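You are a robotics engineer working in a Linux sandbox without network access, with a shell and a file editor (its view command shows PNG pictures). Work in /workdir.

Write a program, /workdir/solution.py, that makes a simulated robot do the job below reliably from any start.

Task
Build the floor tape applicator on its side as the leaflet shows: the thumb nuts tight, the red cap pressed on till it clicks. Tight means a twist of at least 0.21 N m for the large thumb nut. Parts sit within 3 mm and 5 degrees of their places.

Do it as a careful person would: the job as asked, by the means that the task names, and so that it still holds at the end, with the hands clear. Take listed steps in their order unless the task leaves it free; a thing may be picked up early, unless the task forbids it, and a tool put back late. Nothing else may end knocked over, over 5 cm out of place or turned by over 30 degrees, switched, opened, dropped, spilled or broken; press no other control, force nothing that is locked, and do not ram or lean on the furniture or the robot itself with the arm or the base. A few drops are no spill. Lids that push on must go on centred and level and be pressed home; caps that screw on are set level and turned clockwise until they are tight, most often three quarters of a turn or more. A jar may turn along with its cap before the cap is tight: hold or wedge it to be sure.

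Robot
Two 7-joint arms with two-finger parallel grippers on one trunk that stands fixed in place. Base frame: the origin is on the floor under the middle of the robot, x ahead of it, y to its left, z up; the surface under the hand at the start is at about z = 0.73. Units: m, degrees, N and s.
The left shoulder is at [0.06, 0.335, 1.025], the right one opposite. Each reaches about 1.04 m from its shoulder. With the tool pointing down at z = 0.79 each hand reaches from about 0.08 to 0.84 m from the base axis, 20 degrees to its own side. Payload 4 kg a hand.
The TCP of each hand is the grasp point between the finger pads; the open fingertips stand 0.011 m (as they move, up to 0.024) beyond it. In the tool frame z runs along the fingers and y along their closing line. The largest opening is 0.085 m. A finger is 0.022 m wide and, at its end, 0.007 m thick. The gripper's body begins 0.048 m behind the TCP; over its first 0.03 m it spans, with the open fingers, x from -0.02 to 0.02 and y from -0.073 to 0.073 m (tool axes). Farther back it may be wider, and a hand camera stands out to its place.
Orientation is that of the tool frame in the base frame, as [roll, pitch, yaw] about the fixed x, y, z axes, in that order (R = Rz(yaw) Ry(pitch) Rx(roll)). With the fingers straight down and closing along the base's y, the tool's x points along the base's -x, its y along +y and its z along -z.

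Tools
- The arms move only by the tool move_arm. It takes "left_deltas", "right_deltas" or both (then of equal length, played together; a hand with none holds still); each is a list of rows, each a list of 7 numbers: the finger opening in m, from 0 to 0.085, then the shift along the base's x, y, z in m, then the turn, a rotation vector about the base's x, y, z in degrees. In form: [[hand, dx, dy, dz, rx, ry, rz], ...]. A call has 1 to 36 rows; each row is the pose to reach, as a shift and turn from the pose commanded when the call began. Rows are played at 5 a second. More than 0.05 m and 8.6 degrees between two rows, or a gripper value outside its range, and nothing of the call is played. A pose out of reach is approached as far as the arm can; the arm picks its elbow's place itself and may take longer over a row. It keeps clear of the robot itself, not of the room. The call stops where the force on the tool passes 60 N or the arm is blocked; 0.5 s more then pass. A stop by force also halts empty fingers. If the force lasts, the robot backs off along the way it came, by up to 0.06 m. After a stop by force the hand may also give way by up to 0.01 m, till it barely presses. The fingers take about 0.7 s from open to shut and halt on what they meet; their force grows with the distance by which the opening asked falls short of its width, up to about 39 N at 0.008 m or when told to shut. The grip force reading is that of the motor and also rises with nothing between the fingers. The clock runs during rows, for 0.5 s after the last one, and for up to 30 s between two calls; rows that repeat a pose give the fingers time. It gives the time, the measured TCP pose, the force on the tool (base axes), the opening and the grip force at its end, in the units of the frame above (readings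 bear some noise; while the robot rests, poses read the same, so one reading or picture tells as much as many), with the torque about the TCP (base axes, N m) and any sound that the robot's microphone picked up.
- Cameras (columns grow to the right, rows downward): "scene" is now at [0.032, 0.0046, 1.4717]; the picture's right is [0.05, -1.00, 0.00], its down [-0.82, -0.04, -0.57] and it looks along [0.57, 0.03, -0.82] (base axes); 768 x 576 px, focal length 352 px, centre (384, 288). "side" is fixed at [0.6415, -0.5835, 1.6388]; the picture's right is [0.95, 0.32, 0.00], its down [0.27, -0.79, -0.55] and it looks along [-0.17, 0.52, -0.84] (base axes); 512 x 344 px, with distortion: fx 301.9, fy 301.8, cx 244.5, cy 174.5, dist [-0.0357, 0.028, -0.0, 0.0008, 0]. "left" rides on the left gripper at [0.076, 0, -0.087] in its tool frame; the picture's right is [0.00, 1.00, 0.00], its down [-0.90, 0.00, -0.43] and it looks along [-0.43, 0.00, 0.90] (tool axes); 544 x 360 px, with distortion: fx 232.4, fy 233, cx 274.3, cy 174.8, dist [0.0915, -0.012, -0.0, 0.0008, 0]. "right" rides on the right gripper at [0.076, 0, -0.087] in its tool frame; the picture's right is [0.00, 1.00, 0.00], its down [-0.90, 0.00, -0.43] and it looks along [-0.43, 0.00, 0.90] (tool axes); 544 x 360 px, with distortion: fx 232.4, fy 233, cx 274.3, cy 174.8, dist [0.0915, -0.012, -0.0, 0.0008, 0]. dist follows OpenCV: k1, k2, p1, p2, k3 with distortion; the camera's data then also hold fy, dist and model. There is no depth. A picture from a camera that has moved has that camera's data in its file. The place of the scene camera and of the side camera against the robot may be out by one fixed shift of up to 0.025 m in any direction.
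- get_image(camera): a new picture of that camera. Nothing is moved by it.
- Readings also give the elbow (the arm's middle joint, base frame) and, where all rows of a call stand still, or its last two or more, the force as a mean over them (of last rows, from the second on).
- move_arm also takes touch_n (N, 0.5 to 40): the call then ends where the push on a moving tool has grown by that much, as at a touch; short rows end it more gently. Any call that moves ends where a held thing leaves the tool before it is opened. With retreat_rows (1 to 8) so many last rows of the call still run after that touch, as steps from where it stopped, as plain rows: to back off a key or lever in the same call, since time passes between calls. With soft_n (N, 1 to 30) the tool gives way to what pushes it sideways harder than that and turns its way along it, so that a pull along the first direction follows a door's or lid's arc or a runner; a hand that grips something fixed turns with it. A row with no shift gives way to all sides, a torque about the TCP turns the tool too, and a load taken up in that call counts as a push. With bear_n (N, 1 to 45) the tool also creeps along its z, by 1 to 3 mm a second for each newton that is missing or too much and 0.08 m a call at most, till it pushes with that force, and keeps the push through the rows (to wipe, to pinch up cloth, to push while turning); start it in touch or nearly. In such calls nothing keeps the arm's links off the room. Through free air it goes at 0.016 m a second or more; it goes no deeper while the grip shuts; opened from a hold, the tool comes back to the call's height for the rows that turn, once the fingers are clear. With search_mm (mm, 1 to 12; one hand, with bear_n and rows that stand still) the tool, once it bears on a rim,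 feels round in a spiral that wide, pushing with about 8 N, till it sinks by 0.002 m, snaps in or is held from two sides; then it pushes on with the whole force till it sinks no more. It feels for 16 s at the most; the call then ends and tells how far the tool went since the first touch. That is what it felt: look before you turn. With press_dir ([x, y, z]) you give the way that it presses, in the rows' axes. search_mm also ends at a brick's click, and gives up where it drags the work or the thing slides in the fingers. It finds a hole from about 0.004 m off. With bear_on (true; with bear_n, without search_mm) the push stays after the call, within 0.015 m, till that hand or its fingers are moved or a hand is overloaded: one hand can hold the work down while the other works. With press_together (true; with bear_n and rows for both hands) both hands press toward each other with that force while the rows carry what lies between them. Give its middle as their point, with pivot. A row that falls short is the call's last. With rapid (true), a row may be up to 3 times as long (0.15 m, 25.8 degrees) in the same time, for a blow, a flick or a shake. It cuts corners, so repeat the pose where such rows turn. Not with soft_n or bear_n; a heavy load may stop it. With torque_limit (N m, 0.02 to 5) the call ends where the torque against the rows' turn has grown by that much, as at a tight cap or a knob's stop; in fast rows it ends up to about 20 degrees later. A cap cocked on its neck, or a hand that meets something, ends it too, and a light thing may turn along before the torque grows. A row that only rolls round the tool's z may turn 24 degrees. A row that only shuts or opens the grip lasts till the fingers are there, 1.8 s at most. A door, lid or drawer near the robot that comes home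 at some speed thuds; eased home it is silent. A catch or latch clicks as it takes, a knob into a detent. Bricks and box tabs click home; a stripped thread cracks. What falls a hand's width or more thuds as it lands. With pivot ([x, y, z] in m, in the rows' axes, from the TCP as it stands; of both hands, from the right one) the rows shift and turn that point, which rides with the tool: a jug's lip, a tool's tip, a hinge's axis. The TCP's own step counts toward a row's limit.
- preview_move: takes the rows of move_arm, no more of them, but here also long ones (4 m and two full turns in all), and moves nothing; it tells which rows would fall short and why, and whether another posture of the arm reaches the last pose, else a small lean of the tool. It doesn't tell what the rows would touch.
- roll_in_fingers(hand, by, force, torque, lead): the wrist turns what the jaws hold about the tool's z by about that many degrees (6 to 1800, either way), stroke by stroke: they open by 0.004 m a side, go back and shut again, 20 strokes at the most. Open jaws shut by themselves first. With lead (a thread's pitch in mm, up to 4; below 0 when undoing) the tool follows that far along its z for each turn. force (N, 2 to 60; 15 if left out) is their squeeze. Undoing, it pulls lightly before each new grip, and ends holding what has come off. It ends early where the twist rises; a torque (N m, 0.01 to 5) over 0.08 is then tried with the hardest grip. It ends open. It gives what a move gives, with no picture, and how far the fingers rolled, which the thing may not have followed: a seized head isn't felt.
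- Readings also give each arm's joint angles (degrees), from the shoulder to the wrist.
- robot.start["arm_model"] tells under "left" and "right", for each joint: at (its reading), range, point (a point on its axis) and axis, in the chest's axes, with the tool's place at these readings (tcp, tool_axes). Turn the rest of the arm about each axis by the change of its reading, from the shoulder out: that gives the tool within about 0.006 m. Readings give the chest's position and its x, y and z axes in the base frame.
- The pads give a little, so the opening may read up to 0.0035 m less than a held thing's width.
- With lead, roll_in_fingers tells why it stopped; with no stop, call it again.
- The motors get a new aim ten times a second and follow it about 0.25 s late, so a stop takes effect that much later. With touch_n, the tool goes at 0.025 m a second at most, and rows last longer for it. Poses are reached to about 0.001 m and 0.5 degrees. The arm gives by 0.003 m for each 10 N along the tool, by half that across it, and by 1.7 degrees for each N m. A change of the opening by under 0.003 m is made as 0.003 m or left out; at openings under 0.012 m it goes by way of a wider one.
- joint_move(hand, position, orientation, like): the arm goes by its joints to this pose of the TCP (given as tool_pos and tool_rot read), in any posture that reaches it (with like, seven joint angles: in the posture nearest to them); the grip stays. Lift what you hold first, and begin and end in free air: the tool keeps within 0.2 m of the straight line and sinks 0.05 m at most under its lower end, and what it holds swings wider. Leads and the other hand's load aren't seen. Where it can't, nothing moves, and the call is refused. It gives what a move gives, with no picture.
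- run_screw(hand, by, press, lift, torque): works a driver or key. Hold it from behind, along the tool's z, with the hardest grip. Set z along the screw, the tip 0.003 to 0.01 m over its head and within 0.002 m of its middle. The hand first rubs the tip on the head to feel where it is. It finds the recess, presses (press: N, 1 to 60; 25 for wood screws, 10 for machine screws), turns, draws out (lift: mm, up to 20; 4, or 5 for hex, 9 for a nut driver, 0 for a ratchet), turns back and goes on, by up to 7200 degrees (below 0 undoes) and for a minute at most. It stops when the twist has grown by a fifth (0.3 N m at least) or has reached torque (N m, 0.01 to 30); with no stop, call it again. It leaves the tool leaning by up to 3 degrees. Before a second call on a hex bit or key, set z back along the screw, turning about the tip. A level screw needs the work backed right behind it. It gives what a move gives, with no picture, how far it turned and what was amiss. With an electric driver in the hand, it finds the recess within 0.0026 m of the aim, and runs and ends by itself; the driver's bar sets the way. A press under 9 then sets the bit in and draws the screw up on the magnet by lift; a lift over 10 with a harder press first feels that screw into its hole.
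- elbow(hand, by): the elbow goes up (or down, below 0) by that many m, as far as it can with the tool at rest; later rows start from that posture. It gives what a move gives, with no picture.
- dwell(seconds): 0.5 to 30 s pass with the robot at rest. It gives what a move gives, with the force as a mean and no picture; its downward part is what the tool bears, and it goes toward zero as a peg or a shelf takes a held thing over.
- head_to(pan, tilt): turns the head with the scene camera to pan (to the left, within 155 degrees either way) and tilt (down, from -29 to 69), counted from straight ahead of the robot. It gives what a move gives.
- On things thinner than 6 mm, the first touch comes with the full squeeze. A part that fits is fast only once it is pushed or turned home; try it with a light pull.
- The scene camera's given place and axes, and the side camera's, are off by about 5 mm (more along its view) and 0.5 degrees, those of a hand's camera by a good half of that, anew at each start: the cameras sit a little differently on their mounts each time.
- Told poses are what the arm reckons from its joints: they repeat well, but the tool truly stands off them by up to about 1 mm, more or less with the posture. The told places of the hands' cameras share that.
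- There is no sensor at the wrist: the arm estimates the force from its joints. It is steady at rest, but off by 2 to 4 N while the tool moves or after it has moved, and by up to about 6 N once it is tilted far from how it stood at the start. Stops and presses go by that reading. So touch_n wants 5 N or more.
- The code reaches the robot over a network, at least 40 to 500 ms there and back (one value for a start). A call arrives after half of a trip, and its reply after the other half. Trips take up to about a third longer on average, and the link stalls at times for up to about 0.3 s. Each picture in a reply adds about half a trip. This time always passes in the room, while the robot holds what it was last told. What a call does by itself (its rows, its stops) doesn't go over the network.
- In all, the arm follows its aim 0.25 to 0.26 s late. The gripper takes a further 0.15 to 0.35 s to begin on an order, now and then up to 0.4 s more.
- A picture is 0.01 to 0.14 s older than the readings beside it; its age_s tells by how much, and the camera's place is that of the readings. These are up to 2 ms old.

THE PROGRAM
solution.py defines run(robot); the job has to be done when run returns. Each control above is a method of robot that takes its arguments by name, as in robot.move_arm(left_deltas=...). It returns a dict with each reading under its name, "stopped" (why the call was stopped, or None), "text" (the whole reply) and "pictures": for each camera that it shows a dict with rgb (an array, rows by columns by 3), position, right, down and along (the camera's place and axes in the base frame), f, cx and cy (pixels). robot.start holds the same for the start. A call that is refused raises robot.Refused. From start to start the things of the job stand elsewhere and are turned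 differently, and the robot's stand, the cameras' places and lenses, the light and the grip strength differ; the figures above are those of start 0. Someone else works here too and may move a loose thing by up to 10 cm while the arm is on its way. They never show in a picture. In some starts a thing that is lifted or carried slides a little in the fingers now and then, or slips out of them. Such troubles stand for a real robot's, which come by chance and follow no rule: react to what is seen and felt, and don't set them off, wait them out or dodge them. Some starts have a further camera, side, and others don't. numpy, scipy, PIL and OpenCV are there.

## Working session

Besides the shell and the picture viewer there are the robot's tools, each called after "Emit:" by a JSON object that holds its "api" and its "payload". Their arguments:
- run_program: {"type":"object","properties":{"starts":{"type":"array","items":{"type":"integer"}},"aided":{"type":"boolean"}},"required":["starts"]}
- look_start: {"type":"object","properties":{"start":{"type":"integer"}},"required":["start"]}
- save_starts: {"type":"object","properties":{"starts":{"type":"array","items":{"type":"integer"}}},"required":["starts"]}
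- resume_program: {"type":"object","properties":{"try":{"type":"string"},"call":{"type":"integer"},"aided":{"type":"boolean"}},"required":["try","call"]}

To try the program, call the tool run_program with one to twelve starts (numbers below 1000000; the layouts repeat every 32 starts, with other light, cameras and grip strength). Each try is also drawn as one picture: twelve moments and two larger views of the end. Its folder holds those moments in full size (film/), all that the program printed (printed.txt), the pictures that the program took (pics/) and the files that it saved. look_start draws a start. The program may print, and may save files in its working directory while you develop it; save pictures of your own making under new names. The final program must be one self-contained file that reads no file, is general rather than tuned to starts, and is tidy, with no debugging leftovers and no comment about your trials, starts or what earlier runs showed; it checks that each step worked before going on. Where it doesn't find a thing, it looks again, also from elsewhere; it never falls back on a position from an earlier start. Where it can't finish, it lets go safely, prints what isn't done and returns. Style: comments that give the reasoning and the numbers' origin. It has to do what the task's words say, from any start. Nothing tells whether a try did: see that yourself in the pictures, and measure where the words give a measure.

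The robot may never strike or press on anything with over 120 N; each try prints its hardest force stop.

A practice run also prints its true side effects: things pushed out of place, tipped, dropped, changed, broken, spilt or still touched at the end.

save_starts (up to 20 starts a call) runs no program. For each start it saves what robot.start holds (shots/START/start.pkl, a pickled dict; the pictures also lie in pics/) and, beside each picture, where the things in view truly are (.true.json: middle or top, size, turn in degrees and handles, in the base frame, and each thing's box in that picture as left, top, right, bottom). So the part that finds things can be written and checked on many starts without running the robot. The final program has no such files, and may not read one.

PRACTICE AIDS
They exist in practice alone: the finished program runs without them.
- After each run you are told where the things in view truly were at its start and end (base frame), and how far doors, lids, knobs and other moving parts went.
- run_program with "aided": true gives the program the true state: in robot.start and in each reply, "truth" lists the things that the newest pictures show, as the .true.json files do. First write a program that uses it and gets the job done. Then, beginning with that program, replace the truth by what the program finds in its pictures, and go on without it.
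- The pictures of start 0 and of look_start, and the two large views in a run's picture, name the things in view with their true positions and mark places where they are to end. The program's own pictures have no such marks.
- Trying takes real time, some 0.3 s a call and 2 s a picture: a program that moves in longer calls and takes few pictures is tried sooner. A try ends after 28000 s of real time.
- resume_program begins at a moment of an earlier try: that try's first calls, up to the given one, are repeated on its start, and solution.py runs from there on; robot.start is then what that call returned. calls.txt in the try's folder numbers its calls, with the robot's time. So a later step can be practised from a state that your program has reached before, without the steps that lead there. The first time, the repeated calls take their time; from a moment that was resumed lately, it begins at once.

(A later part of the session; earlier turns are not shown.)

```bash
cd /workdir && cat src/a_head.py src/b_shapes.py src/c_arm.py
```

```text
"""Builds the floor tape applicator as its leaflet shows.

The hand cameras are calibrated on the base frame and survey the table. Each part is then found by fitting its shape to
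the pictures, gripped where the fingers have room, measured again in the fingers above its stud, felt onto the stud and
checked in a last picture. Lengths are in metres (tables in millimetres), angles in degrees, forces in newtons.
"""
from collections import namedtuple

import cv2
import numpy as np
from scipy import ndimage
from scipy.optimize import least_squares
from scipy.spatial import cKDTree
from scipy.spatial.transform import Rotation

MM = 0.001
EYE = np.eye(3)
UP = EYE[2]
DOWN = np.diag([-1.0, 1.0, -1.0])  # tool axes with the fingers down and the camera toward the robot: yaw 0


class Trouble(Exception):
    """Something went otherwise than planned; the step is begun again from a fresh look."""


class Lost(Exception):
    """The job can't go on."""


def turn(vector):
    return Rotation.from_rotvec(vector, degrees=True).as_matrix()


def turn_vector(matrix):
    return Rotation.from_matrix(matrix).as_rotvec(degrees=True)


def spin(angle):
    return turn(angle * UP)


def length(v):
    return np.linalg.norm(v, axis=-1)


def unit(v):
    return v / np.maximum(length(v), 1e-12)[..., None]


def heading(v):
    return np.degrees(np.arctan2(v[1], v[0]))


def angle_between(a, b):
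    return np.degrees(np.arctan2(length(np.cross(a, b)), a @ b))


def swing(a, b):
    """The rotation vector of the shortest turn from direction a to direction b."""
    return unit(np.cross(a, b)) * angle_between(a, b)


def ramp(value, low, high):
    return np.clip((value - low) / (high - low), 0, 1)


def at_height(p, z):
    return np.array([p[0], p[1], z])


def grid(*axes):
    return np.stack(np.meshgrid(*axes, indexing="ij"), -1)


# ----------------------------------------------------------------------------------------------------------------------
# Shapes
# ----------------------------------------------------------------------------------------------------------------------

# A prism from z0 to z1 over all that lies within r of the line a-b: a cylinder if a = b, else a bar with round ends.
Solid = namedtuple("Solid", "colour r z0 z1 a b axes")


def solid(colour, r, z0, z1, a=(0, 0), b=None, axes=EYE):
    return Solid(colour, r * MM, z0 * MM, z1 * MM, np.array(a) * MM, np.array(a if b is None else b) * MM, axes)


def nearest_on(p, a, b):
    """The point of the line piece a-b that is nearest to p."""
    d = b - a
    return a + np.clip(((p - a) * d).sum(-1) / ((d * d).sum(-1) + 1e-12), 0, 1)[..., None] * d


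def inside(solids, points):
    found = np.zeros(points.shape[:-1], bool)
    for s in solids:
        q = points @ s.axes
        found |= (length(q[..., :2] - nearest_on(q[..., :2], s.a, s.b)) < s.r) & (q[..., 2] > s.z0) & (q[..., 2] < s.z1)
    return found


def outline(s, r, step):
    """Points round a solid's centre line at the distance r, with their outward normals."""
    count = int(np.clip(2 * np.pi * r / step, 12 if r > 0.003 else 6, 48))
    angles = np.arange(count) * 2 * np.pi / count
    normals = np.column_stack([np.cos(angles), np.sin(angles)])
    points = np.where((normals @ (s.b - s.a) > 0)[:, None], s.b, s.a) + r * normals
    along = np.linspace(s.a, s.b, int(length(s.b - s.a) / step) + 2)[1:-1]
    across = np.tile(unit(s.b - s.a)[::-1] * [1, -1], (len(along), 1))
    points = np.vstack([points, along + r * across, along - r * across])
    return np.pad(points, ((0, 0), (0, 1))), np.pad(np.vstack([normals, across, -across]), ((0, 0), (0, 1)))


class Shape:
    """A union of solids. A solid that lies within an earlier one marks a bore or a ring of another colour on its ends.

    skin: points on the surface with normals and colours. rims: points on the solids' end edges, with the normals of
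    the wall and of the end face that meet there and the wall's height.
    """

    def __init__(self, name, *solids, step=4.0):
        self.name, self.solids = name, solids
        step *= MM
        hair = 0.2 * MM
        skin, rims = [], []
        for i, s in enumerate(solids):
            others = solids[:i] + solids[i + 1:]
            points, normals = outline(s, s.r, step)
            layers = int((s.z1 - s.z0) / step) + 1
            patches = [(points + (s.z0 + (k + 0.5) * (s.z1 - s.z0) / layers) * UP, normals) for k in range(layers)]
            for z, side in ((s.z0, -UP), (s.z1, UP)):
                for r in np.arange(s.r - min(step, s.r) / 2, 0, -step * 0.8):
                    ring = outline(s, r, step)[0] + z * UP
                    patches.append((ring, np.tile(side, (len(ring), 1))))
                rim, wall, face = (points + z * UP) @ s.axes.T, normals @ s.axes.T, s.axes @ side
                beside = rim + hair * (wall - face)
                seen = ~inside(others, rim + hair * (face - wall)) & ~inside([o for o in others if o.colour == s.colour], beside)
                rims.append(np.column_stack([rim, wall, np.tile(face, (len(rim), 1)),
                                             ~inside(others, beside) * (s.z1 - s.z0), np.full(len(rim), i)])[seen])
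            for points, normals in patches:
                points, normals = points @ s.axes.T, normals @ s.axes.T
                seen = ~inside(others, points + hair * normals) & ~inside(solids[i + 1:], points - hair * normals)
                skin.append(np.column_stack([points, normals, np.full(len(points), i)])[seen])
        self.skin, self.rims = np.vstack(skin), np.vstack(rims)
        self.colours = np.array([s.colour for s in solids])
        self.hulls = [np.vstack([outline(s, s.r + MM, 0.008)[0] + z * UP for z in (s.z0, s.z1)]) @ s.axes.T for s in solids]
        low, high = self.rims[:, :3].min(0), self.rims[:, :3].max(0)
        self.middle, self.reach, self.height = (low + high) / 2, length(high - low) / 2, high[2]


class Body:
    """A shape at a place: p is the origin of its solids and R its axes."""

    def __init__(self, shape, p, R=EYE):
        self.shape, self.p, self.R = shape, np.array(p, float), R
        self.axis = R[:, 2]
        self.middle = self.p + R @ shape.middle

    def point(self, local):
        return self.p + np.asarray(local) @ self.R.T

    def local(self, points):
        return (points - self.p) @ self.R

    def carry(self, body):
        """A body that is given in this one's axes, as it stands in the room."""
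        return Body(body.shape, self.point(body.p), self.R @ body.R)

    def moved(self, shift, rotation=EYE, about=None):
        about = self.middle if about is None else about
        return Body(self.shape, about + shift + rotation @ (self.p - about), rotation @ self.R)

    def surface(self):
        return self.point(np.vstack([self.shape.skin[:, :3], self.shape.rims[:, :3]]))

    def lit(self, colour):
        """Which of the skin's points face up and have this colour."""
        skin = self.shape.skin
        return (skin[:, 3:6] @ self.R[2] > 0.5) & (self.shape.colours[skin[:, 6].astype(int)] == colour)

    def hides(self, points, eye, margin=-0.4 * MM):
        """Which points this body covers from the eye. It is taken a little thinner so as not to hide its own skin."""
        hidden = np.zeros(len(points), bool)
        near = length(nearest_on(self.middle, points, eye) - self.middle) < self.shape.reach + abs(margin)
        for s in self.shape.solids if near.any() else ():
            axes = self.R @ s.axes
            start, way = (points[near] - self.p) @ axes, (eye - points[near]) @ axes
            t = (np.array([s.z0 - margin, s.z1 + margin]) - start[:, 2:]) / (way[:, 2:] + 1e-12)
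            t0, t1 = np.clip(t.min(1), 0, 1), np.clip(t.max(1), 0, 1)
            q0, q1 = start[:, :2] + t0[:, None] * way[:, :2], start[:, :2] + t1[:, None] * way[:, :2]
            q = nearest_on(nearest_on((q0 + q1) / 2, s.a, s.b), q0, q1)
            hidden[near] |= (t1 > t0) & (length(q - nearest_on(q, s.a, s.b)) < s.r + margin)
        return hidden

    def edges(self, eye):
        """The edges that face the eye: points, directions, outward normals, the seen width of the wall beside a crease
        (infinite where the edge has none beside it) and the solid's number."""
        rims = self.shape.rims
        points, wall, face = self.point(rims[:, :3]), rims[:, 3:6] @ self.R.T, rims[:, 6:9] @ self.R.T
        sight = unit(eye - points)
        wall_seen, face_seen = (sight * wall).sum(1), (sight * face).sum(1)
        crease = (wall_seen > 0) & (face_seen > 0) & (rims[:, 9] > 0)
        outward = np.where((face_seen > 0)[:, None], wall, wall + face)
        rows = [np.column_stack([points, np.cross(wall, face), outward, np.where(crease, rims[:, 9] * wall_seen, np.inf),
                                 rims[:, 10]])[(face_seen > 0) | ((wall_seen > 0) & (rims[:, 9] > 0))]]
        for i, s in enumerate(self.shape.solids):
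            axes = self.R @ s.axes
            heights = np.linspace(s.z0, s.z1, int((s.z1 - s.z0) / 0.004) + 2)[1:-1]
            for end in (s.a, s.b)[:1 + any(s.a != s.b)]:
                to_eye = ((eye - self.p) @ axes)[:2] - end
                spread = np.degrees(np.arccos(min(s.r / (length(to_eye) + 1e-9), 1)))
                for normal in (spin(heading(to_eye) + side * spread)[:, 0] for side in (-1, 1) if spread > 0):
                    line = self.p + (np.append(end, 0) + s.r * normal + heights[:, None] * UP) @ axes.T
                    rows.append(np.column_stack([line, np.tile([*axes[:, 2], *axes @ normal, np.inf, i], (len(line), 1))]))
        rows = np.vstack(rows)
        return rows[~self.hides(rows[:, :3], eye)]


# The kit's sizes, measured in calibrated close-ups. Each part's origin is on its bore's axis at its underside.
# Studs: place on the base frame and top above the mat. A takes the wheels, G the guide roller, P the pressure roller,
# S the spool, H and the short pin L the handle. Both frames are bars of radius 14 mm from stud to stud.
STUDS = {"A": (0, 0, 112), "G": (105, -2.3, 97), "P": (180, -4, 112), "S": (95, 95, 106), "H": (-10, 100, 112),
         "L": (-32.6, 122.6, 31)}
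BORE = 4.5


def bars(thickness, *pairs):
    return [solid("orange", 14.2, 0, thickness, STUDS[a][:2], STUDS[b][:2]) for a, b in pairs]


BASE = Shape("base frame", *bars(12, "AP", "PS", "SH", "HA", "HL"), step=5)
FRAME = Shape("side frame", *bars(8, "AP", "PS", "SH", "HA"), step=5)
STUD_SHAPES = {k: Shape("stud " + k, solid(None, 4, 12, top, (u, v))) for k, (u, v, top) in STUDS.items()}
DISC = Shape("spool disc", solid("dark", 45, 0, 4), solid("dark", 10.5, 4, 20), solid("hole", BORE, 0, 20), step=5)
GUIDE = Shape("guide roller", solid("white", 11, 0, 74), solid("hole", BORE, 0, 74))
WHEEL = Shape("wheel", solid("dark", 29, 3, 13), solid("white", 21, 0, 16), solid(None, BORE, 0, 16))
TAPE = Shape("tape roll", solid("blue", 56, 0, 50), solid(None, 40.5, 0, 50), step=6)  # its card core's bore is 76 mm
SPACER = Shape("spacer", solid("steel", 9, 0, 42), solid("hole", BORE, 0, 42), step=3)
HUB = Shape("spool hub", solid("yellow", 37, 0, 30), solid("yellow", 45, 30, 34), solid("yellow", 11.3, 34, 49),
            solid(None, BORE, 0, 49), step=5)
PRESSURE = Shape("pressure roller", solid("green", 25, 11, 63), solid("steel", 12, 0, 74), solid("hole", BORE, 0, 74))
WASHER = Shape("washer", solid("steel", 10.75, 0, 2), solid(None, 5, 0, 2), step=2.5)
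NUT = Shape("thumb nut", solid("dark", 14.5, 2, 14), solid("brass", 6.2, 0, 14), solid(None, 4.05, 0, 14), step=2.5)
CAP = Shape("red cap", solid("red", 10, 0, 13.7), solid("hole", 4.2, 0, 12), step=2.5)
CAP_HEIGHT = 17  # with its low dome, which shows no edges
# The handle's x runs from its hole for H through its hole for L and on along the grip, which is 37 mm above the foot.
ALONG_X = np.array([[0.0, 0, 1], [1, 0, 0], [0, 1, 0]])
HANDLE = Shape("handle", solid("dark", 14, 0, 74, (0, 0), (32, 0)), solid("dark", 11, 44, 54, (0, 37), axes=ALONG_X),
               solid("dark", 16.3, 54, 157, (0, 37), axes=ALONG_X), solid("hole", BORE, 0, 74),
               solid("hole", BORE, 0, 74, (32, 0)))


# ----------------------------------------------------------------------------------------------------------------------
# The arms
# ----------------------------------------------------------------------------------------------------------------------

FULL_OPEN = 0.085
UPPER_ARM, FOREARM, HAND = 0.4208, 0.3143, 0.3095  # shoulder to elbow to wrist to TCP, from the robot's arm model


def fingertip(opening):
    """How far the fingertips stand beyond the TCP: the fingers swing on 57 mm links, from 11 mm open to 24 mm shut."""
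    return np.sqrt(0.05715 ** 2 - (opening / 2 - 0.0055) ** 2) - 0.0326


def gripper_boxes(opening):
    """The hand as boxes (lowest and highest corner) in tool axes, with y mirrored onto its positive side."""
    g, t = opening / 2 / MM, fingertip(opening) / MM
    return MM * np.array([
        [[-11, g, t - 37], [11, g + 7, t]],                    # pad
        [[-11, g, t - 42], [11, g + 13, t - 6]],               # finger
        [[-19.5, g, t - 45], [19.5, g + 23, t - 40]],          # knuckle
        [[-19.5, g, t - 56], [19.5, g + 31, t - 45]],
        [[-19.5, g * 0.6, t - 66], [19.5, min(g + 40, 73), t - 56]],
        [[-20, 0, -100], [20, 73, -48]],                       # palm and links
        [[-40, 0, -350], [40, 42, -95]],                       # body and wrist
        [[40, 0, -118], [100, 20, -82]],                       # camera
        [[38, 0, -175], [78, 46, -118]]])                      # its housing


def clearance(points, p, R, opening):
    """The least distance between the hand and the points; below zero where one lies inside it."""
    q = (points - p) @ R
    q[:, 1] = abs(q[:, 1])
    boxes = gripper_boxes(opening)
    out = np.maximum(boxes[:, :1] - q, q - boxes[:, 1:])
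    return (length(np.maximum(out, 0)) + np.minimum(out.max(-1), 0)).min(initial=1.0)


def yaw_and_lean(R):
    lean = swing(UP, -R[:, 2])
    return heading((turn(-lean) @ R @ DOWN)[:, 0]), lean


def tool_axes(yaw, pitch=0.0):
    """Fingers down at this yaw, then pitched about their closing line; a positive pitch lowers the camera."""
    return spin(yaw) @ DOWN @ turn([0, -pitch, 0])


class Arm:
    """One arm. p, R and opening are what it was last told; yaw counts on through whole turns like the last joint."""

    def __init__(self, robot, name):
        self.robot, self.name, self.side = robot, name, 1 if name == "left" else -1
        self.shoulder = np.array([0.06, 0.33 * self.side, 1.025])
        self.camera = Camera()
        self.reply, self.opening, self.yaw = robot.start, FULL_OPEN, 0.0
        self.assume(*self.measured())
        self.parked = False
        self.missed = []  # poses that it fell short of
        self.clicks = 0  # how many of its calls a click was heard in

    def read(self, key):
        return np.array(self.reply[f"{self.name}_{key}"])

    def measured(self):
        return self.read("tool_pos"), Rotation.from_euler("xyz", self.read("tool_rot"), degrees=True).as_matrix()

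    def assume(self, p, R):
        self.p, self.R = p, R
        self.yaw += (yaw_and_lean(R)[0] - self.yaw + 180) % 360 - 180

    def joints(self, p, R):
        """The joint angles for a pose with the elbow on top, and the distance from shoulder to wrist."""
        wrist = p - HAND * R[:, 2] - self.shoulder
        d = length(wrist)
        elbow = np.arccos(np.clip((d * d - UPPER_ARM ** 2 - FOREARM ** 2) / (2 * UPPER_ARM * FOREARM), -1, 1))
        lift = np.arccos(wrist[2] / d) - np.arctan2(FOREARM * np.sin(elbow), UPPER_ARM + FOREARM * np.cos(elbow))
        lift, elbow = np.degrees([lift, elbow])
        rest = (spin(heading(wrist)) @ turn([0, lift + elbow, 0])).T @ R @ np.diag([-1.0, -1.0, 1.0])
        q5, q6, q7 = heading(rest[:, 2]), angle_between(rest[:, 2], UP), heading(rest[2] * [-1, 1, 1])
        return np.array([-self.side * heading(wrist), lift, 0, elbow, self.side * q5, q6, self.side * q7]), d

    def strain(self, p, R):
        """0 for an easy pose, 1 at the edge of what the arm does well: the stretched arm spans 0.735 m, the elbow
        stops at 145 degrees, the wrist at 117 and the last joint at 175."""
        q, d = self.joints(p, R)
        return max(0.0, (d - 0.67) / 0.05, (q[3] - 125) / 12, (q[5] - 95) / 15, (25 - q[5]) / 15,
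                   (abs(q[4]) - 80) / 30, (abs(q[6]) - 115) / 35)

    def within_reach(self, p, R):
        """The pose, drawn toward the shoulder as far as the arm's length asks."""
        while self.joints(p, R)[1] > 0.70:
            p = p + 0.005 * unit(at_height(self.shoulder - p, 0))
        return p, R

    def middle_yaw(self, p):
        """The yaw at which the last joint is in the middle of its range: the camera faces away from the shoulder."""
        return heading(p - self.shoulder) + 180

    def call(self, tool, **arguments):
        try:
            self.reply = getattr(self.robot, tool)(**arguments)
        except self.robot.Refused as refusal:
            raise Trouble(f"{tool} was refused: {refusal}") from None
        self.clicks += any(word in line for line in self.reply["text"].splitlines() if line.startswith("heard")
                           for word in ("click", "snap"))
        return self.reply["stopped"]

    def send(self, poses, pressing=False, **guards):
        """Plays (p, R) rows. Returns whether a touch or twist that the guards ask for ended them."""
        rows = [[float(x) for x in (self.opening, *(p - self.p), *turn_vector(R @ self.R.T))] for p, R in poses]
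        stopped = self.call("move_arm", **{self.name + "_deltas": rows}, **guards)
        self.parked = False
        p, R = self.measured()
        # Readings scatter by 0.3 mm and 0.15 degrees, so the told pose is kept as long as they agree with it.
        off, askew = length(p - poses[-1][0]), length(turn_vector(R @ poses[-1][1].T))
        for pose in poses if not stopped else ():
            self.assume(*pose)
        if stopped or off > 0.0013 or askew > 0.9 or pressing or "bear_n" in guards:
            self.assume(p, R)
        if stopped:
            self.yaw = self.unwound(p, R)
        if stopped and (not guards or "left the tool" in stopped):
            raise Trouble(f"the {self.name} arm was stopped: {stopped}")
        if not stopped and not guards and not pressing and (off > 0.006 or askew > 3):
            self.missed.append(poses[-1])
            raise Trouble(f"the {self.name} arm fell short by {off / MM:.0f} mm and {askew:.0f} degrees")
        return bool(stopped)

    def bear(self, poses, force, **more):
        """Plays rows while pushing straight down with this force. Returns the lowest place of the TCP.

        The arm yields by 0.75 mm for each newton, so its told pose ends far under the true one. It is drawn up till
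        the hand follows, and the two agree again.
        """
        self.send(poses, bear_n=force, press_dir=[0, 0, -1], **more)
        low, rise = self.p, 0.0006 * max(self.read("wrist_force")[2], 4)
        for _ in range(8):
            self.send([(self.p + share * rise * UP, self.R) for share in (0.5, 1)], pressing=True)
            if self.p[2] > low[2] + 0.0012:
                break
            rise = 0.0025
        return low

    def unwound(self, p, R):
        """The yaw of a pose, counted within the last joint's range."""
        middle = self.middle_yaw(p)
        return middle + (yaw_and_lean(R)[0] - middle + 180) % 360 - 180

    def way(self, p, R, step=0.045):
        """Rows along the straight way to a pose, with a gentle start and end."""
        yaw, lean, lean0 = self.unwound(p, R), yaw_and_lean(R)[1], yaw_and_lean(self.R)[1]
        rows = max(length(p - self.p) / step, (abs(yaw - self.yaw) + length(lean - lean0)) / 8.3)
        count = int(np.ceil(rows)) + (2 if rows > 1 and step > 0.005 else 0)
        k = np.arange(max(count, 1))
        share = np.cumsum(np.minimum(np.minimum(k + 1, len(k) - k) / 3, 1) if step > 0.005 else np.ones(len(k)))
        return [(self.p + s * (p - self.p), turn(lean0 + s * (lean - lean0)) @ tool_axes(self.yaw + s * (yaw - self.yaw)))
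                for s in share / share[-1]]

    def go(self, p, R=None, opening=None, step=0.045, **guards):
        """Goes straight to a pose. Returns whether a guard ended the move."""
        self.opening = self.opening if opening is None else opening
        turning = R is not None and length(turn_vector(R @ self.R.T)) > 20
        rows = self.way(np.array(p, float), self.R if R is None else R, step)
        # The elbow sinks sideways as the hand turns, and a wall may stand beside it: long turns go in pieces.
        for piece in np.array_split(np.arange(len(rows)), -(-len(rows) // (15 if turning else 36))):
            if self.send([rows[i] for i in piece], **guards):
                return True
            if turning:
                self.raise_elbow()
        return False

    def raise_elbow(self):
        swivel = self.read("joint angles")[2]
        if abs(swivel) > 45 or (swivel < -28 and self.side * self.read("elbow")[1] > 0.40):
            self.call("elbow", hand=self.name, by=0.3)
            self.assume(*self.measured())

    def grip(self, opening):
        """Opens or shuts the fingers and returns their gap."""
        self.opening = opening
        self.send([(self.p, self.R)] * 2)
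        return float(self.read("finger_gap"))

    def look(self):
        picture = self.robot.get_image(camera=self.name)["pictures"][self.name]
        return View(picture, self.camera, (self.p, self.R, float(self.read("finger_gap"))))

    def rest_pose(self):
        """Drawn back in front of its own shoulder, clear of the other arm's work and of the head camera's view."""
        return np.array([0.30, 0.38 * self.side, 1.0]), tool_axes(90 * self.side)

    def unfold(self):
        """Goes to rest by the joints, into the posture with the elbow on top, whichever posture the arm is in."""
        p, R = self.rest_pose()
        for goal in (p, p + [0.1, -0.08 * self.side, 0.05], at_height(self.p, 1.05)):
            try:
                self.call("joint_move", hand=self.name, position=goal.tolist(), like=self.joints(goal, R)[0].tolist(),
                          orientation=Rotation.from_matrix(R).as_euler("xyz", degrees=True).tolist())
            except Trouble:
                continue
            self.assume(*self.measured())
            self.yaw = self.unwound(self.p, self.R)
            if abs(self.read("joint angles") - self.joints(self.p, self.R)[0]).max() < 30:
                break
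        self.go(p, R)
        self.parked = True
```

```bash
cd /workdir && cat src/d_view.py src/e_bench.py
```

```text
# ----------------------------------------------------------------------------------------------------------------------
# Pictures
# ----------------------------------------------------------------------------------------------------------------------

# Means and spreads of (log brightness, log red/green, log blue/green) less the mat's, from close-ups in varied light.
# Counted from the mat, they hold whatever the camera's exposure and colour cast.
COLOURS = {"mat": [(-0.1, 0, 0), (0.25, 0.02, 0.018)], "wood": [(0.2, 0.26, -0.32), (0.4, 0.04, 0.07)],
           "orange": [(0, 0.68, -0.45), (0.5, 0.13, 0.22)], "red": [(-0.7, 1.2, -0.12), (0.6, 0.2, 0.13)],
           "yellow": [(0.1, 0.26, -1.0), (0.5, 0.07, 0.2)], "green": [(-0.6, -0.55, -0.45), (0.5, 0.13, 0.12)],
           "blue": [(-0.3, -0.35, 0.62), (0.6, 0.15, 0.15)], "white": [(0.7, 0.07, 0.01), (0.15, 0.03, 0.03)],
           "steel": [(0.4, 0.09, 0), (0.25, 0.035, 0.04)], "dark": [(-0.7, 0.07, 0.035), (0.5, 0.03, 0.035)],
           "brass": [(-0.3, 0.28, -0.7), (0.5, 0.1, 0.25)], "hole": [(-1.5, 0, 0), (0.25, 9, 9)]}


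class Camera:
    """What is learnt about a camera: its mount's error (shift and turn in its own axes) and the mat's colour in it."""

    def __init__(self):
        self.mount, self.mat = np.zeros(6), None


class View:
    def __init__(self, picture, camera, hand=None):
        self.rgb, self.camera = np.asarray(picture["rgb"], np.float32), camera
        self.told_p = np.array(picture["position"], float)
        self.told_R = Rotation.from_matrix(np.column_stack([picture[k] for k in ("right", "down", "along")])).as_matrix()
        self.focal = np.array([picture["f"], picture.get("fy", picture["f"])])
        self.centre = np.array([picture["cx"], picture["cy"]], float)
        self.dist = np.array(picture.get("dist", np.zeros(5)), float)
        self.remount()
        log = np.log(cv2.GaussianBlur(self.rgb, (0, 0), 0.6) + 4)
        self.tint, self.colours = log @ np.float32([[1 / 3, 1, 0], [1 / 3, -1, -1], [1 / 3, 0, 1]]), {}
        # Where the picture shows the room, and not its own border or the hand that carries the camera.
        self.free = np.zeros(self.rgb.shape[:2], np.uint8)
        self.free[3:-3, 3:-3] = 1
        if hand:
            p, R, gap = hand
            for low, high in gripper_boxes(gap)[:6]:
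                corners = grid(*np.linspace(low - MM, high + MM, 4).T).reshape(-1, 3)
                for mirror in ([1, 1, 1], [1, -1, 1]):
                    self.blank(self.free, p + (corners * mirror) @ R.T)

    def remount(self):
        self.p = self.told_p + self.told_R @ self.camera.mount[:3]
        self.R = self.told_R @ Rotation.from_rotvec(self.camera.mount[3:]).as_matrix()

    def project(self, points):
        q = (points - self.p) @ self.R
        x, y = np.moveaxis(q[..., :2] / np.maximum(q[..., 2:], 1e-3), -1, 0)
        k1, k2, p1, p2, k3 = self.dist
        r2 = np.minimum(x * x + y * y, 3.0)  # beyond the picture's corners the polynomial would fold back
        k = 1 + r2 * (k1 + r2 * (k2 + r2 * k3))
        x, y = np.clip(x, -9, 9), np.clip(y, -9, 9)
        return self.centre + self.focal * np.stack([x * k + 2 * p1 * x * y + p2 * (r2 + 2 * x * x),
                                                    y * k + 2 * p2 * x * y + p1 * (r2 + 2 * y * y)], -1)

    def blank(self, image, points):
        """Clears the image within the convex outline of the points."""
        cv2.fillConvexPoly(image, cv2.convexHull(np.round(self.project(points)).astype(np.int32)), 0)

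    def pixel_size(self, point):
        return max((point - self.p) @ self.R[:, 2], 0.02) / self.focal[0]

    def colour(self, name):
        """From 0 to 1 for each pixel: how much more it looks like this colour than like the mat, the table, the frames
        or none of them."""
        if self.camera.mat is None:
            # Till the mat is known only the frames can be told: their red is twice their green, the table's 1.3 times.
            return ramp(self.tint[..., 1], 0.35, 0.55).astype(np.float32)
        if name not in self.colours:
            tint = np.maximum(self.tint - self.camera.mat, np.float32([-1.5, -9, -1.2]))  # in deep shade the grain rules
            far = {key: length((tint - np.float32(COLOURS[key][0])) / np.float32(COLOURS[key][1]))
                   for key in {name, "mat", "wood", "orange"}}
            own = far.pop(name)
            self.colours[name] = ramp(np.minimum(np.min(list(far.values()), 0), 3.5) - own, -0.5, 1).astype(np.float32)
            if name == "dark":  # black sides take on the tint of what is near them
                self.colours[name] = np.maximum(self.colours[name], self.colour("hole"))
        return self.colours[name]

    def unexplained(self, bodies):
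        """The free part of the picture without what these bodies cover."""
        mask = self.free.copy()
        for body in bodies:
            if length(self.project(body.middle) - self.centre) < self.centre[0] * 1.3 + body.shape.reach / self.pixel_size(body.middle):
                for hull in body.shape.hulls:
                    self.blank(mask, body.point(hull))
        return mask


def sample(image, uv, how=cv2.INTER_LINEAR):
    """The image's values at an array of pixel places; 0 outside it."""
    flat = uv.reshape(-1, 2).astype(np.float32)
    padded = np.vstack([flat, np.zeros((-len(flat) % 512 + 512, 2), np.float32)]).reshape(-1, 512, 2)
    return cv2.remap(image, padded, None, how).reshape(-1, *image.shape[2:])[:len(flat)].reshape(
        uv.shape[:-1] + image.shape[2:])


def match_edges(view, body, reach, others=()):
    """Looks for the strongest edge within so many pixels across each edge of the body that the view should show.

    Returns a row for each point that was looked for: the point, the pixel found for it (or NaN) and the edge's normal.
    """
    rows = body.edges(view.p)
    rows = rows[rows[:, 9] > (reach + 1.5) * view.pixel_size(body.middle)]  # a crease too near the outline would take it
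    plate = body.shape in (BASE, FRAME)
    if plate:
        # A plate's upper outline is sharp, while shadow blurs its foot.
        rows = rows[np.isinf(rows[:, 9]) & ((rows[:, :3] - body.middle) @ body.axis > 0.49 * body.shape.height)]
    for other in others:
        # Others are taken a little thicker, to keep off their edges, but not so that they hide what lies on them.
        ahead = rows[:, :3] + 0.004 * unit(view.p - rows[:, :3])
        rows = rows[~other.hides(ahead, view.p, 1.2 * MM)]
    uv = view.project(rows[:, :3])
    normal = unit(view.project(rows[:, :3] + 1e-4 * rows[:, 3:6]) - uv)[:, ::-1] * [1, -1]
    normal *= np.sign(((view.project(rows[:, :3] + 1e-4 * rows[:, 6:9]) - uv) * normal).sum(1))[:, None]
    shown = sample(view.free, uv[:, None] + np.array([-1.5, 1.5])[:, None] * normal[:, None], cv2.INTER_NEAREST).all(1)
    rows, uv, normal = rows[shown], uv[shown], normal[shown]
    if not len(rows):
        return np.zeros((0, 7))
    steps = np.arange(-reach - 2.5, reach + 2.6, 0.25)
    across = uv[:, None] + steps[:, None] * normal[:, None]
    slope = 4 * ndimage.gaussian_filter1d(sample(view.rgb, across, cv2.INTER_CUBIC), 2.5, axis=1, order=1)  # grey levels a pixel
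    strength = slope @ [-1, 0.5, 0.5] / 2.5 if plate else length(slope)  # outward from a plate the red falls
    # Shadows make strong edges too. A true outline has the solid's colour inside it only, a true crease the lit face.
    credit = np.ones(strength.shape)
    for i, s in enumerate(body.shape.solids if not plate else ()):
        if s.colour:
            own = sample(view.colour(s.colour), across[rows[:, 10] == i])
            credit[rows[:, 10] == i] = 0.3 + np.maximum(np.roll(own, 6, 1) - np.roll(own, -6, 1), 0)
    crease = np.isfinite(rows[:, 9]) & (np.cross(rows[:, 6:9], rows[:, 3:6])[:, 2] ** 2 > 0.5)
    credit[crease] = 0.3 + (slope[crease].sum(2) < 0)
    peaks = (strength >= np.roll(strength, 1, 1)) & (strength >= np.roll(strength, -1, 1))
    best = 10 + (peaks * strength * credit)[:, 10:-10].argmax(1)
    before, peak, after = (strength[np.arange(len(best)), best + i] for i in (-1, 0, 1))
    found = (peak > 4) & (peak >= before) & (peak >= after)  # the grain makes slopes of 1 to 3
    offset = steps[best] + 0.125 * (before - after) / np.minimum(before - 2 * peak + after, -1e-6)
    return np.column_stack([rows[:, :3], uv + np.where(found, offset, np.nan)[:, None] * normal, normal])


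def edge_errors(views, bodies, reach, others=()):
    """Matches the edges of bodies that move as one. Returns a function that gives the errors in pixels for any place of
    the first body, and the number of points looked for."""
    matches = [np.vstack([match_edges(view, body, reach, [o for o in (*bodies, *others) if o is not body])
                          for body in bodies]) for view in views]
    wanted = sum(map(len, matches))
    matches = [rows[np.isfinite(rows[:, 3])] for rows in matches]

    def errors(moved):
        return np.concatenate([((view.project(moved.point(bodies[0].local(rows[:, :3]))) - rows[:, 3:5]) * rows[:, 5:]).sum(1)
                               for view, rows in zip(views, matches)])

    return errors, wanted


def fit(views, body, slack, reaches=(4, 2.5, 1.5), others=(), axes=EYE, about=None, riders=()):
    """Moves a body, with the riders that are given in its own axes, until their edges lie on those in the views.

    slack: how far it may be expected to shift along (mm) and turn about (degrees) the given axes; 0 holds it fixed.
    Returns the body and the share of the edge points that lie within 0.7 px of an edge in the picture.
    """
    slack = np.array(slack, float)
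    loose = slack > 0
    prior = 1 / slack[loose] ** 2

    def place(x):
        change = np.zeros(6)
        change[loose] = x
        return body.moved(axes @ change[:3] * MM, turn(axes @ change[3:]), about)

    x = np.zeros(loose.sum())
    for reach in reaches:
        errors_at, wanted = edge_errors(views, [place(x), *map(place(x).carry, riders)], reach, others)
        for _ in range(3):
            # Gauss-Newton steps with Cauchy weights, so that stray edges count little.
            errors = errors_at(place(x))
            slopes = np.column_stack([(errors_at(place(x + d)) - errors) / 0.05 for d in 0.05 * np.eye(len(x))])
            weights = 1 / (1 + (errors / (0.3 * reach)) ** 2)
            x = x - np.linalg.solve(slopes.T @ (weights[:, None] * slopes) + np.diag(prior),
                                    slopes.T @ (weights * errors) + prior * x)
    return place(x), (abs(errors) < 0.7).sum() / max(wanted, 20)


def overhead(views, colour, cells, others=()):
    """A colour's mean over the views at a grid of points, nearer views counting more; 0 where none sees the point."""
    total, weight = 0.0, 0.01
    for view in views:
        uv = view.project(cells)
        seen = sample(view.unexplained(others), uv, cv2.INTER_NEAREST) / length(cells - view.p) ** 3
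        total, weight = total + seen * sample(view.colour(colour), uv), weight + seen
    return (total / weight).astype(np.float32)


CELL = 0.002


def cells_round(p, reach):
    """A level grid round a point, reaching so far along x and y."""
    return grid(*(np.arange(c - r, c + r, CELL) for c, r in zip(p, np.broadcast_to(reach, 2))), [p[2]])[:, :, 0]


def match_plan(image, cells, model, colour, yaws, count=1):
    """Slides and turns a body, as it looks from above in this colour, over an overhead image of that colour.

    Returns the best places as (body, score): the image's mean where the body has the colour less its mean round that.
    """
    points = model.point(model.shape.skin[:, :3])[model.lit(colour)] - model.middle
    half = int(model.shape.reach / CELL) + 6
    best, best_yaw = np.full(image.shape, -1.0), np.zeros(image.shape)
    for yaw in yaws:
        plan = np.zeros((2 * half + 1,) * 2, bool)
        plan[tuple(np.round(half + (points @ spin(yaw).T)[:, :2] / CELL).astype(int).T)] = True
        plan = ndimage.binary_closing(plan, np.ones((3, 3)), 1 + (model.shape.reach > 0.03))
        band = ndimage.binary_dilation(plan, iterations=4) & ~plan
        score = cv2.filter2D(image, -1, plan / plan.sum() - band / band.sum(), borderType=cv2.BORDER_CONSTANT)
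        best_yaw[score > best] = yaw
        best = np.maximum(best, score)
    best[best < ndimage.maximum_filter(best, 9)] = 0
    return [(model.moved(at_height(cells.reshape(-1, 3)[i] - model.middle, 0), spin(best_yaw.flat[i])), best.flat[i])
            for i in np.argsort(-best, None)[:count]]


def calibrate(camera, views, base):
    """Fits the camera's mount and the base frame's place together to the frame's outline in all the views."""
    def place(x):
        camera.mount = np.append(x[4:7] * MM, np.radians(x[7:]))
        for view in views:
            view.remount()
        return base.moved(x[:3] * MM, spin(x[3]))

    x = np.zeros(10)
    for reach in (12, 8, 5, 3, 2, 2):
        errors_at, wanted = edge_errors(views, [place(x)], reach)
        result = least_squares(lambda x: np.append(errors_at(place(x)), x / 50), x, loss="soft_l1", f_scale=0.4)
        x = result.x
    return place(x), (abs(result.fun) < 0.7).sum() / max(wanted, 100)


def likeness(views, masks, body, shifts=np.zeros((1, 3))):
    """For each shift of the body, how well the views' colours agree with it, from 0 to 1: the share of its skin that
    shows its colour, less the share of a band round its outline that does so too."""
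    skin = body.shape.skin[::1 + len(body.shape.skin) // 500]
    points, normals = body.point(skin[:, :3]), skin[:, 3:6] @ body.R.T
    colours = body.shape.colours[skin[:, 6].astype(int)]
    # Steel and white plastic show their colour only where they face the lamps; elsewhere they take the mat's.
    telling = colours.astype(bool) & (~np.isin(colours, ("steel", "white")) | (normals[:, 2] > 0.6))
    sums = {}

    def add(key, view, mask, points, weights, image):
        uv = view.project(points + shifts[:, None])
        weights = weights * sample(mask, uv, cv2.INTER_NEAREST) / (view.pixel_size(body.middle) / MM) ** 2
        sums[key] = sums.get(key, 0) + np.array([(weights * sample(image, uv)).sum(1), weights.sum(1)])

    for view, mask in zip(views, masks):
        facing = (unit(view.p - points) * normals).sum(1)
        shown = telling & (facing > 0.3) & ~body.hides(points, view.p)
        for colour in set(colours[shown]):
            pick = shown & (colours == colour)
            add(colour, view, mask, points[pick], facing[pick], view.colour(colour))
        edges = body.edges(view.p)[::2]
        sight = unit(edges[:, :3] - view.p)
        outward = unit(edges[:, 6:9] - sight * (edges[:, 6:9] * sight).sum(1, keepdims=True))
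        band = edges[:, :3] + (2 * view.pixel_size(body.middle) + 1.5 * MM) * outward
        add("band", view, mask, band[~body.hides(band + 0.3 * unit(band - view.p), view.p, MM)], 1.0,
            view.colour(body.shape.solids[0].colour))
    band = sums.pop("band", np.zeros(2))
    # The root lets a small telling patch, such as a bore, count beside a large one; the 0.3 asks for some evidence.
    weights = [np.sqrt(seen) for _, seen in sums.values()]
    shares = [good / (seen + 1e-9) for good, seen in sums.values()]
    return sum(w * s for w, s in zip(weights, shares)) / (sum(weights) + 0.3) - band[0] / (band[1] + 1) + 0 * shifts[:, 0]


# ----------------------------------------------------------------------------------------------------------------------
# What is on the table
# ----------------------------------------------------------------------------------------------------------------------

MAT_THICKNESS = 0.010
LEAFLET_HEIGHT, LEAFLET_LEAN = 300, 30  # an A3 sheet, in mm, that leans back by so many degrees
WALL_ROOM = 0.15  # the hand's camera sweeps 0.1 m round the fingers
SUPPORT = 0.008  # the washers and the side frame are laid out on supports of this height
# The tilts at which a part can come to rest: upright, on its side, upside down. Large and plain ones come first, so
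# that they are accounted for when the small ones are looked for.
RESTS = {FRAME: (0,), TAPE: (0, 90), HUB: (0, 75, 155, 180), PRESSURE: (0, 90), HANDLE: (0, 90, -90),
         DISC: (0, 155, 180), WHEEL: (0, 90), GUIDE: (0, 90), CAP: (0, 90, 180), WASHER: (0,), NUT: (0, 90),
         SPACER: (0, 90)}
FOUND = 0.75  # parts score 0.85 to 1.9, stray shadows and edges about 0.6
ALIKE_BOTH_WAYS_UP = (TAPE, PRESSURE, WHEEL, GUIDE, NUT, WASHER, SPACER)


def find_base(views, cells):
    """The base frame, on a mat at the cells' height: of the two orange frames, the one with a lug at L."""
    model, top = Body(BASE, cells[0, 0]), cells + BASE.height * UP
    image = overhead(views, "orange", top)
    for base, score in match_plan(image, cells, model, "orange", range(0, 360, 3), 8):
        lug = length(top - base.point(np.append(STUDS["L"][:2], 12) * MM)) < 0.008
        if score > 0.33 and lug.any() and image[lug].mean() > 0.5:
            return base
    return None


def largest_patch(mask, cells):
    labels = ndimage.label(ndimage.binary_opening(mask, iterations=3))[0]
    return cells[labels == 1 + np.bincount(labels.ravel(), minlength=2)[1:].argmax()]


def rectangle_round(points):
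    centre, size, angle = cv2.minAreaRect(np.float32(points[:, :2]))
    return np.append(centre, 0), spin(angle), (np.array(size) + CELL) / 2


def beyond(rectangle, points):
    centre, axes, half = rectangle
    return (abs((points - centre) @ axes)[..., :2] - half).max(-1)


class Bench:
    """The mat, the leaflet, the rig (the base frame with the parts that are on it) and the loose parts."""

    def __init__(self, base):
        self.base, self.mounted, self.loose = base, [], []
        self.mat_z = base.p[2]
        self.mat = self.table = self.bare = None
        self.leaflet, self.doubted = [], []

    def rig(self):
        studs = [Body(shape, self.base.p, self.base.R) for shape in STUD_SHAPES.values()]
        return [self.base, *studs, *map(self.base.carry, self.mounted)]

    def bodies(self, but=None):
        return self.rig() + self.leaflet + [body for body in self.loose if body is not but]

    def learn_mat_colour(self, views):
        """The mat's colour in a camera: the median over the ground round the base frame, most of which is bare."""
        ground = cells_round(at_height(self.base.middle, self.mat_z), (0.1, 0.2))[::3, ::3]
        views[0].camera.mat = np.median(np.vstack([
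            sample(view.tint, view.project(ground))[sample(view.unexplained(self.rig()), view.project(ground)) > 0]
            for view in views]), 0)

    def whole_table(self):
        return cells_round(at_height(self.base.middle, self.mat_z), (0.36, 0.66))

    def map_table(self, views):
        cells = self.whole_table()
        bare = overhead(views, "mat", cells) > 0.5
        self.mat = rectangle_round(largest_patch(bare, cells))
        self.bare = cells, ndimage.distance_transform_edt(bare) * CELL
        cells = cells - MAT_THICKNESS * UP
        self.table = rectangle_round(largest_patch((overhead(views, "wood", cells) > 0.4) | (beyond(self.mat, cells) < 0.01), cells))
        # The leaflet is the large white patch behind the rig. Seen from the front, that patch begins at its foot: the
        # side of its outline that shows the most length toward the robot.
        white = (overhead(views, "white", cells) > 0.5) & (beyond(self.mat, cells) > -0.06) & (cells[..., 0] > self.base.middle[0])
        patch = largest_patch(ndimage.binary_closing(white, iterations=2), cells)
        if len(patch) * CELL ** 2 > 0.008:
            corners = cv2.approxPolyDP(cv2.convexHull(np.float32(patch[:, :2])), 0.004, True)[:, 0]
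            sides = np.roll(corners, -1, 0) - corners
            i = sides[:, 1].argmin()
            half = length(sides[i]) / 2 / MM + 8
            sheet = Shape("leaflet", solid(None, 1, 0, LEAFLET_HEIGHT, (0, -half), (0, half)), step=10)
            self.leaflet = [Body(sheet, at_height(corners[i] + sides[i] / 2, cells[0, 0, 2]),
                                 spin(heading(sides[i]) + 90) @ turn([0, LEAFLET_LEAN, 0]))]

    def floor(self, points, margin=0.0):
        return self.mat_z - MAT_THICKNESS * (beyond(self.mat, points) > margin)

    def off_wall(self, points):
        """How far points are from the wall, which runs along the table's left edge."""
        centre, axes, half = self.table
        return centre[1] + abs(axes[1, :2]) @ half - points[..., 1]

    def within_work(self, points):
        """Whether a part can be at these points: on the table, neither behind the leaflet nor at its very foot, and
        not among the other people's things along the wall."""
        clear = (beyond(self.table, points) < -0.005) & (self.off_wall(points) > WALL_ROOM)
        for sheet in self.leaflet:
            q = (points - sheet.p) @ sheet.R
            clear &= (q[..., 0] < -0.008) | (abs(q[..., 1]) > sheet.shape.solids[0].b[1] + 0.02)
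        return clear

    def settled(self, body, lift=0.0):
        """The body as it comes to rest at its place: level, or tipped over the mat's edge where that lowers it most."""
        def rested(body):
            points = body.point(body.shape.rims[:, :3])
            return body.moved((lift + (self.floor(points) - points[:, 2]).max()) * UP)

        tilt = angle_between(body.axis, UP)
        rest = min(np.abs(RESTS[body.shape] + (180,) * (body.shape in ALIKE_BOTH_WAYS_UP)), key=lambda r: abs(r - tilt))
        body = body.moved(0, turn(unit(np.cross(UP, body.axis)) * (rest - tilt)))
        if not 0 < beyond(self.mat, body.middle) < body.shape.reach:
            return rested(body)
        edge = np.cross(UP, unit(beyond(self.mat, body.middle + MM * EYE) - beyond(self.mat, body.middle)))
        return min((rested(body.moved(0, turn(edge * angle))) for angle in range(0, 42, 2)), key=lambda b: b.middle[2])

    @staticmethod
    def best_views(views, body, others, count=4):
        """The views that show most of the body, from near and through the middle of the lens, with their masks."""
        def worth(view):
            shown = sample(view.free, view.project(body.point(body.shape.rims[:, :3])), cv2.INTER_NEAREST).mean()
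            return (shown > 0.4) * shown ** 2 / length(view.p - body.middle)

        views = [view for view in sorted(views, key=worth, reverse=True)[:count] if worth(view) > 0]
        return views, [view.unexplained(others) for view in views]

    def measure(self, body, views, others):
        """Fits a loose part to the views. Returns it with a score from 0 to 2, for its colours and its edges."""
        views, masks = self.best_views(views, body, others)
        if not views:
            return body, 0.0
        # Shadows beside a dark part can look more like it than a slightly missed guess, so several guesses are tried.
        steps = np.arange(-1, 1.01, 1 / round(2.4 + 60 * body.shape.reach)) * (0.006 + 0.15 * body.shape.reach)
        shifts = grid(steps, steps, [0.0]).reshape(-1, 3)
        scores = (likeness(views, masks, body, shifts) - length(shifts)).reshape(len(steps), -1)
        peaks = np.flatnonzero((scores == ndimage.maximum_filter(scores, 3)) & (scores > scores.max() - 0.12))
        guesses = list(shifts[peaks[np.argsort(-scores.flat[peaks])[:2]]])
        guesses += [np.zeros(3)] * int(length(np.array(guesses)).min() > 0.002)
        others = [other for other in others if length(other.middle - body.middle) < 0.12 + other.shape.reach]
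        twist = 5 * (body.shape in (HANDLE, FRAME))
        fits = []
        for guess in map(body.moved, guesses):
            # Height and tilt are what pictures from above tell least well, so a plain rest on the floor is preferred.
            free, edges = fit(views, guess, (5, 5, 4, 8, 8, twist), others=others, axes=guess.R)
            fits.append((free, edges - 0.15))
            for lift in (0, SUPPORT)[:1 + (body.shape in (WASHER, FRAME))]:
                rest = self.settled(free if twist else guess, lift)
                fits.append(fit(views, rest, (5, 5, 0, 0, 0, 8 * (twist or abs(rest.axis[2]) < 0.95)), others=others))
        return max(((body, edges + likeness(views, masks, body)[0]) for body, edges in fits), key=lambda f: f[1])

    def find(self, shape, views, cells, others):
        """The best match for a part within the cells, other than the known bodies, and its score."""
        best = (None, 0.0)
        for tilt in RESTS[shape]:
            colour = "white" if shape is WHEEL and tilt == 0 else shape.solids[0].colour
            lift = SUPPORT * (shape in (WASHER, FRAME))
            model = Body(shape, self.mat_z * UP, turn([tilt, 0, 0]))
            heights = model.point(shape.skin[:, :3])[:, 2]
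            top = cells + UP * (self.floor(cells) - cells[..., 2] + lift + heights[model.lit(colour)].mean() - heights.min())[..., None]
            image = overhead(views, colour, top, others)
            yaws = range(0, 360, 3 if shape is FRAME else 15 if shape is HANDLE or tilt % 180 else 360)
            places = match_plan(image, cells, model, colour, yaws, 12)
            for guess, _ in [(b, s) for b, s in places if s > max(0.12, 0.5 * places[0][1]) and self.within_work(at_height(b.middle, self.mat_z))][:4]:
                for flip in (0, 180)[:1 + (shape not in ALIKE_BOTH_WAYS_UP and len(yaws) == 24)]:
                    body, score = self.measure(self.settled(guess.moved(0, spin(flip)), lift), views, others)
                    if score - 0.1 * (tilt != 0) > best[1]:
                        best = body, score - 0.1 * (tilt != 0)
        return best

    def refresh(self, views, near, reach):
        """Measures the loose parts within reach of a point anew. One that isn't where it was is looked for within the
        10 cm that it may have been moved, and forgotten if it isn't there either."""
        gone = []
        for body in [body for body in self.loose if length(body.middle - near) < reach + body.shape.reach]:
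            others = self.bodies(but=body)
            shown, masks = self.best_views(views, body, others)
            uv = [view.project(body.point(body.shape.skin[:, :3])) for view in shown]
            if any(sample(mask, where, cv2.INTER_NEAREST).mean() > 0.5 for mask, where in zip(masks, uv)):
                self.loose.remove(body)
                again, score = self.measure(body, views, others)
                (self.loose if score > FOUND else gone).append(again if score > FOUND else body)
        for body in sorted(gone, key=lambda body: list(RESTS).index(body.shape)):
            self.add_found(body.shape, views, cells_round(body.middle, 0.12 + body.shape.reach))

    def add_found(self, shape, views, cells):
        body, score = self.find(shape, views, cells, self.bodies() + self.doubted)
        if score > FOUND:
            self.loose.append(body)
        return score > FOUND

    def track(self, views, others=()):
        """Measures the rig anew: it stands loose on the mat and may have been nudged or moved."""
        others = [*others, *(body for body in self.loose if length(body.middle - self.base.middle) < 0.25)]
        riders = [Body(shape, np.zeros(3)) for shape in STUD_SHAPES.values()]
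        others += map(self.base.carry, riders)
        riders = [body for body in self.mounted if body.shape not in (TAPE, NUT, CAP, SPACER)]
        others += [self.base.carry(body) for body in self.mounted if body not in riders]
        base = Body(BASE, at_height(self.base.p, self.mat_z), self.base.R)
        base, score = fit(views, base, (4, 4, 0.3, 0, 0, 2), (6, 3, 1.5), others, riders=riders)
        if score < 0.45:
            top = base.carry(next((body for body in riders if body.shape is FRAME), Body(BASE, np.zeros(3))))
            cells = cells_round(top.middle + top.shape.height / 2 * UP, 0.25)
            image = overhead(views, "orange", cells, [body for body in self.loose if body.shape is FRAME])
            guess = match_plan(image, cells, top, "orange", range(-45, 46, 2))[0][0]
            base, score = fit(views, Body(BASE, at_height(guess.p, self.mat_z), guess.R), (6, 6, 0.3, 0, 0, 3),
                              (8, 5, 3, 1.5), riders=riders)
        if score < 0.45:
            raise Trouble("the base frame can't be made out")
        self.base = base
        return score
```

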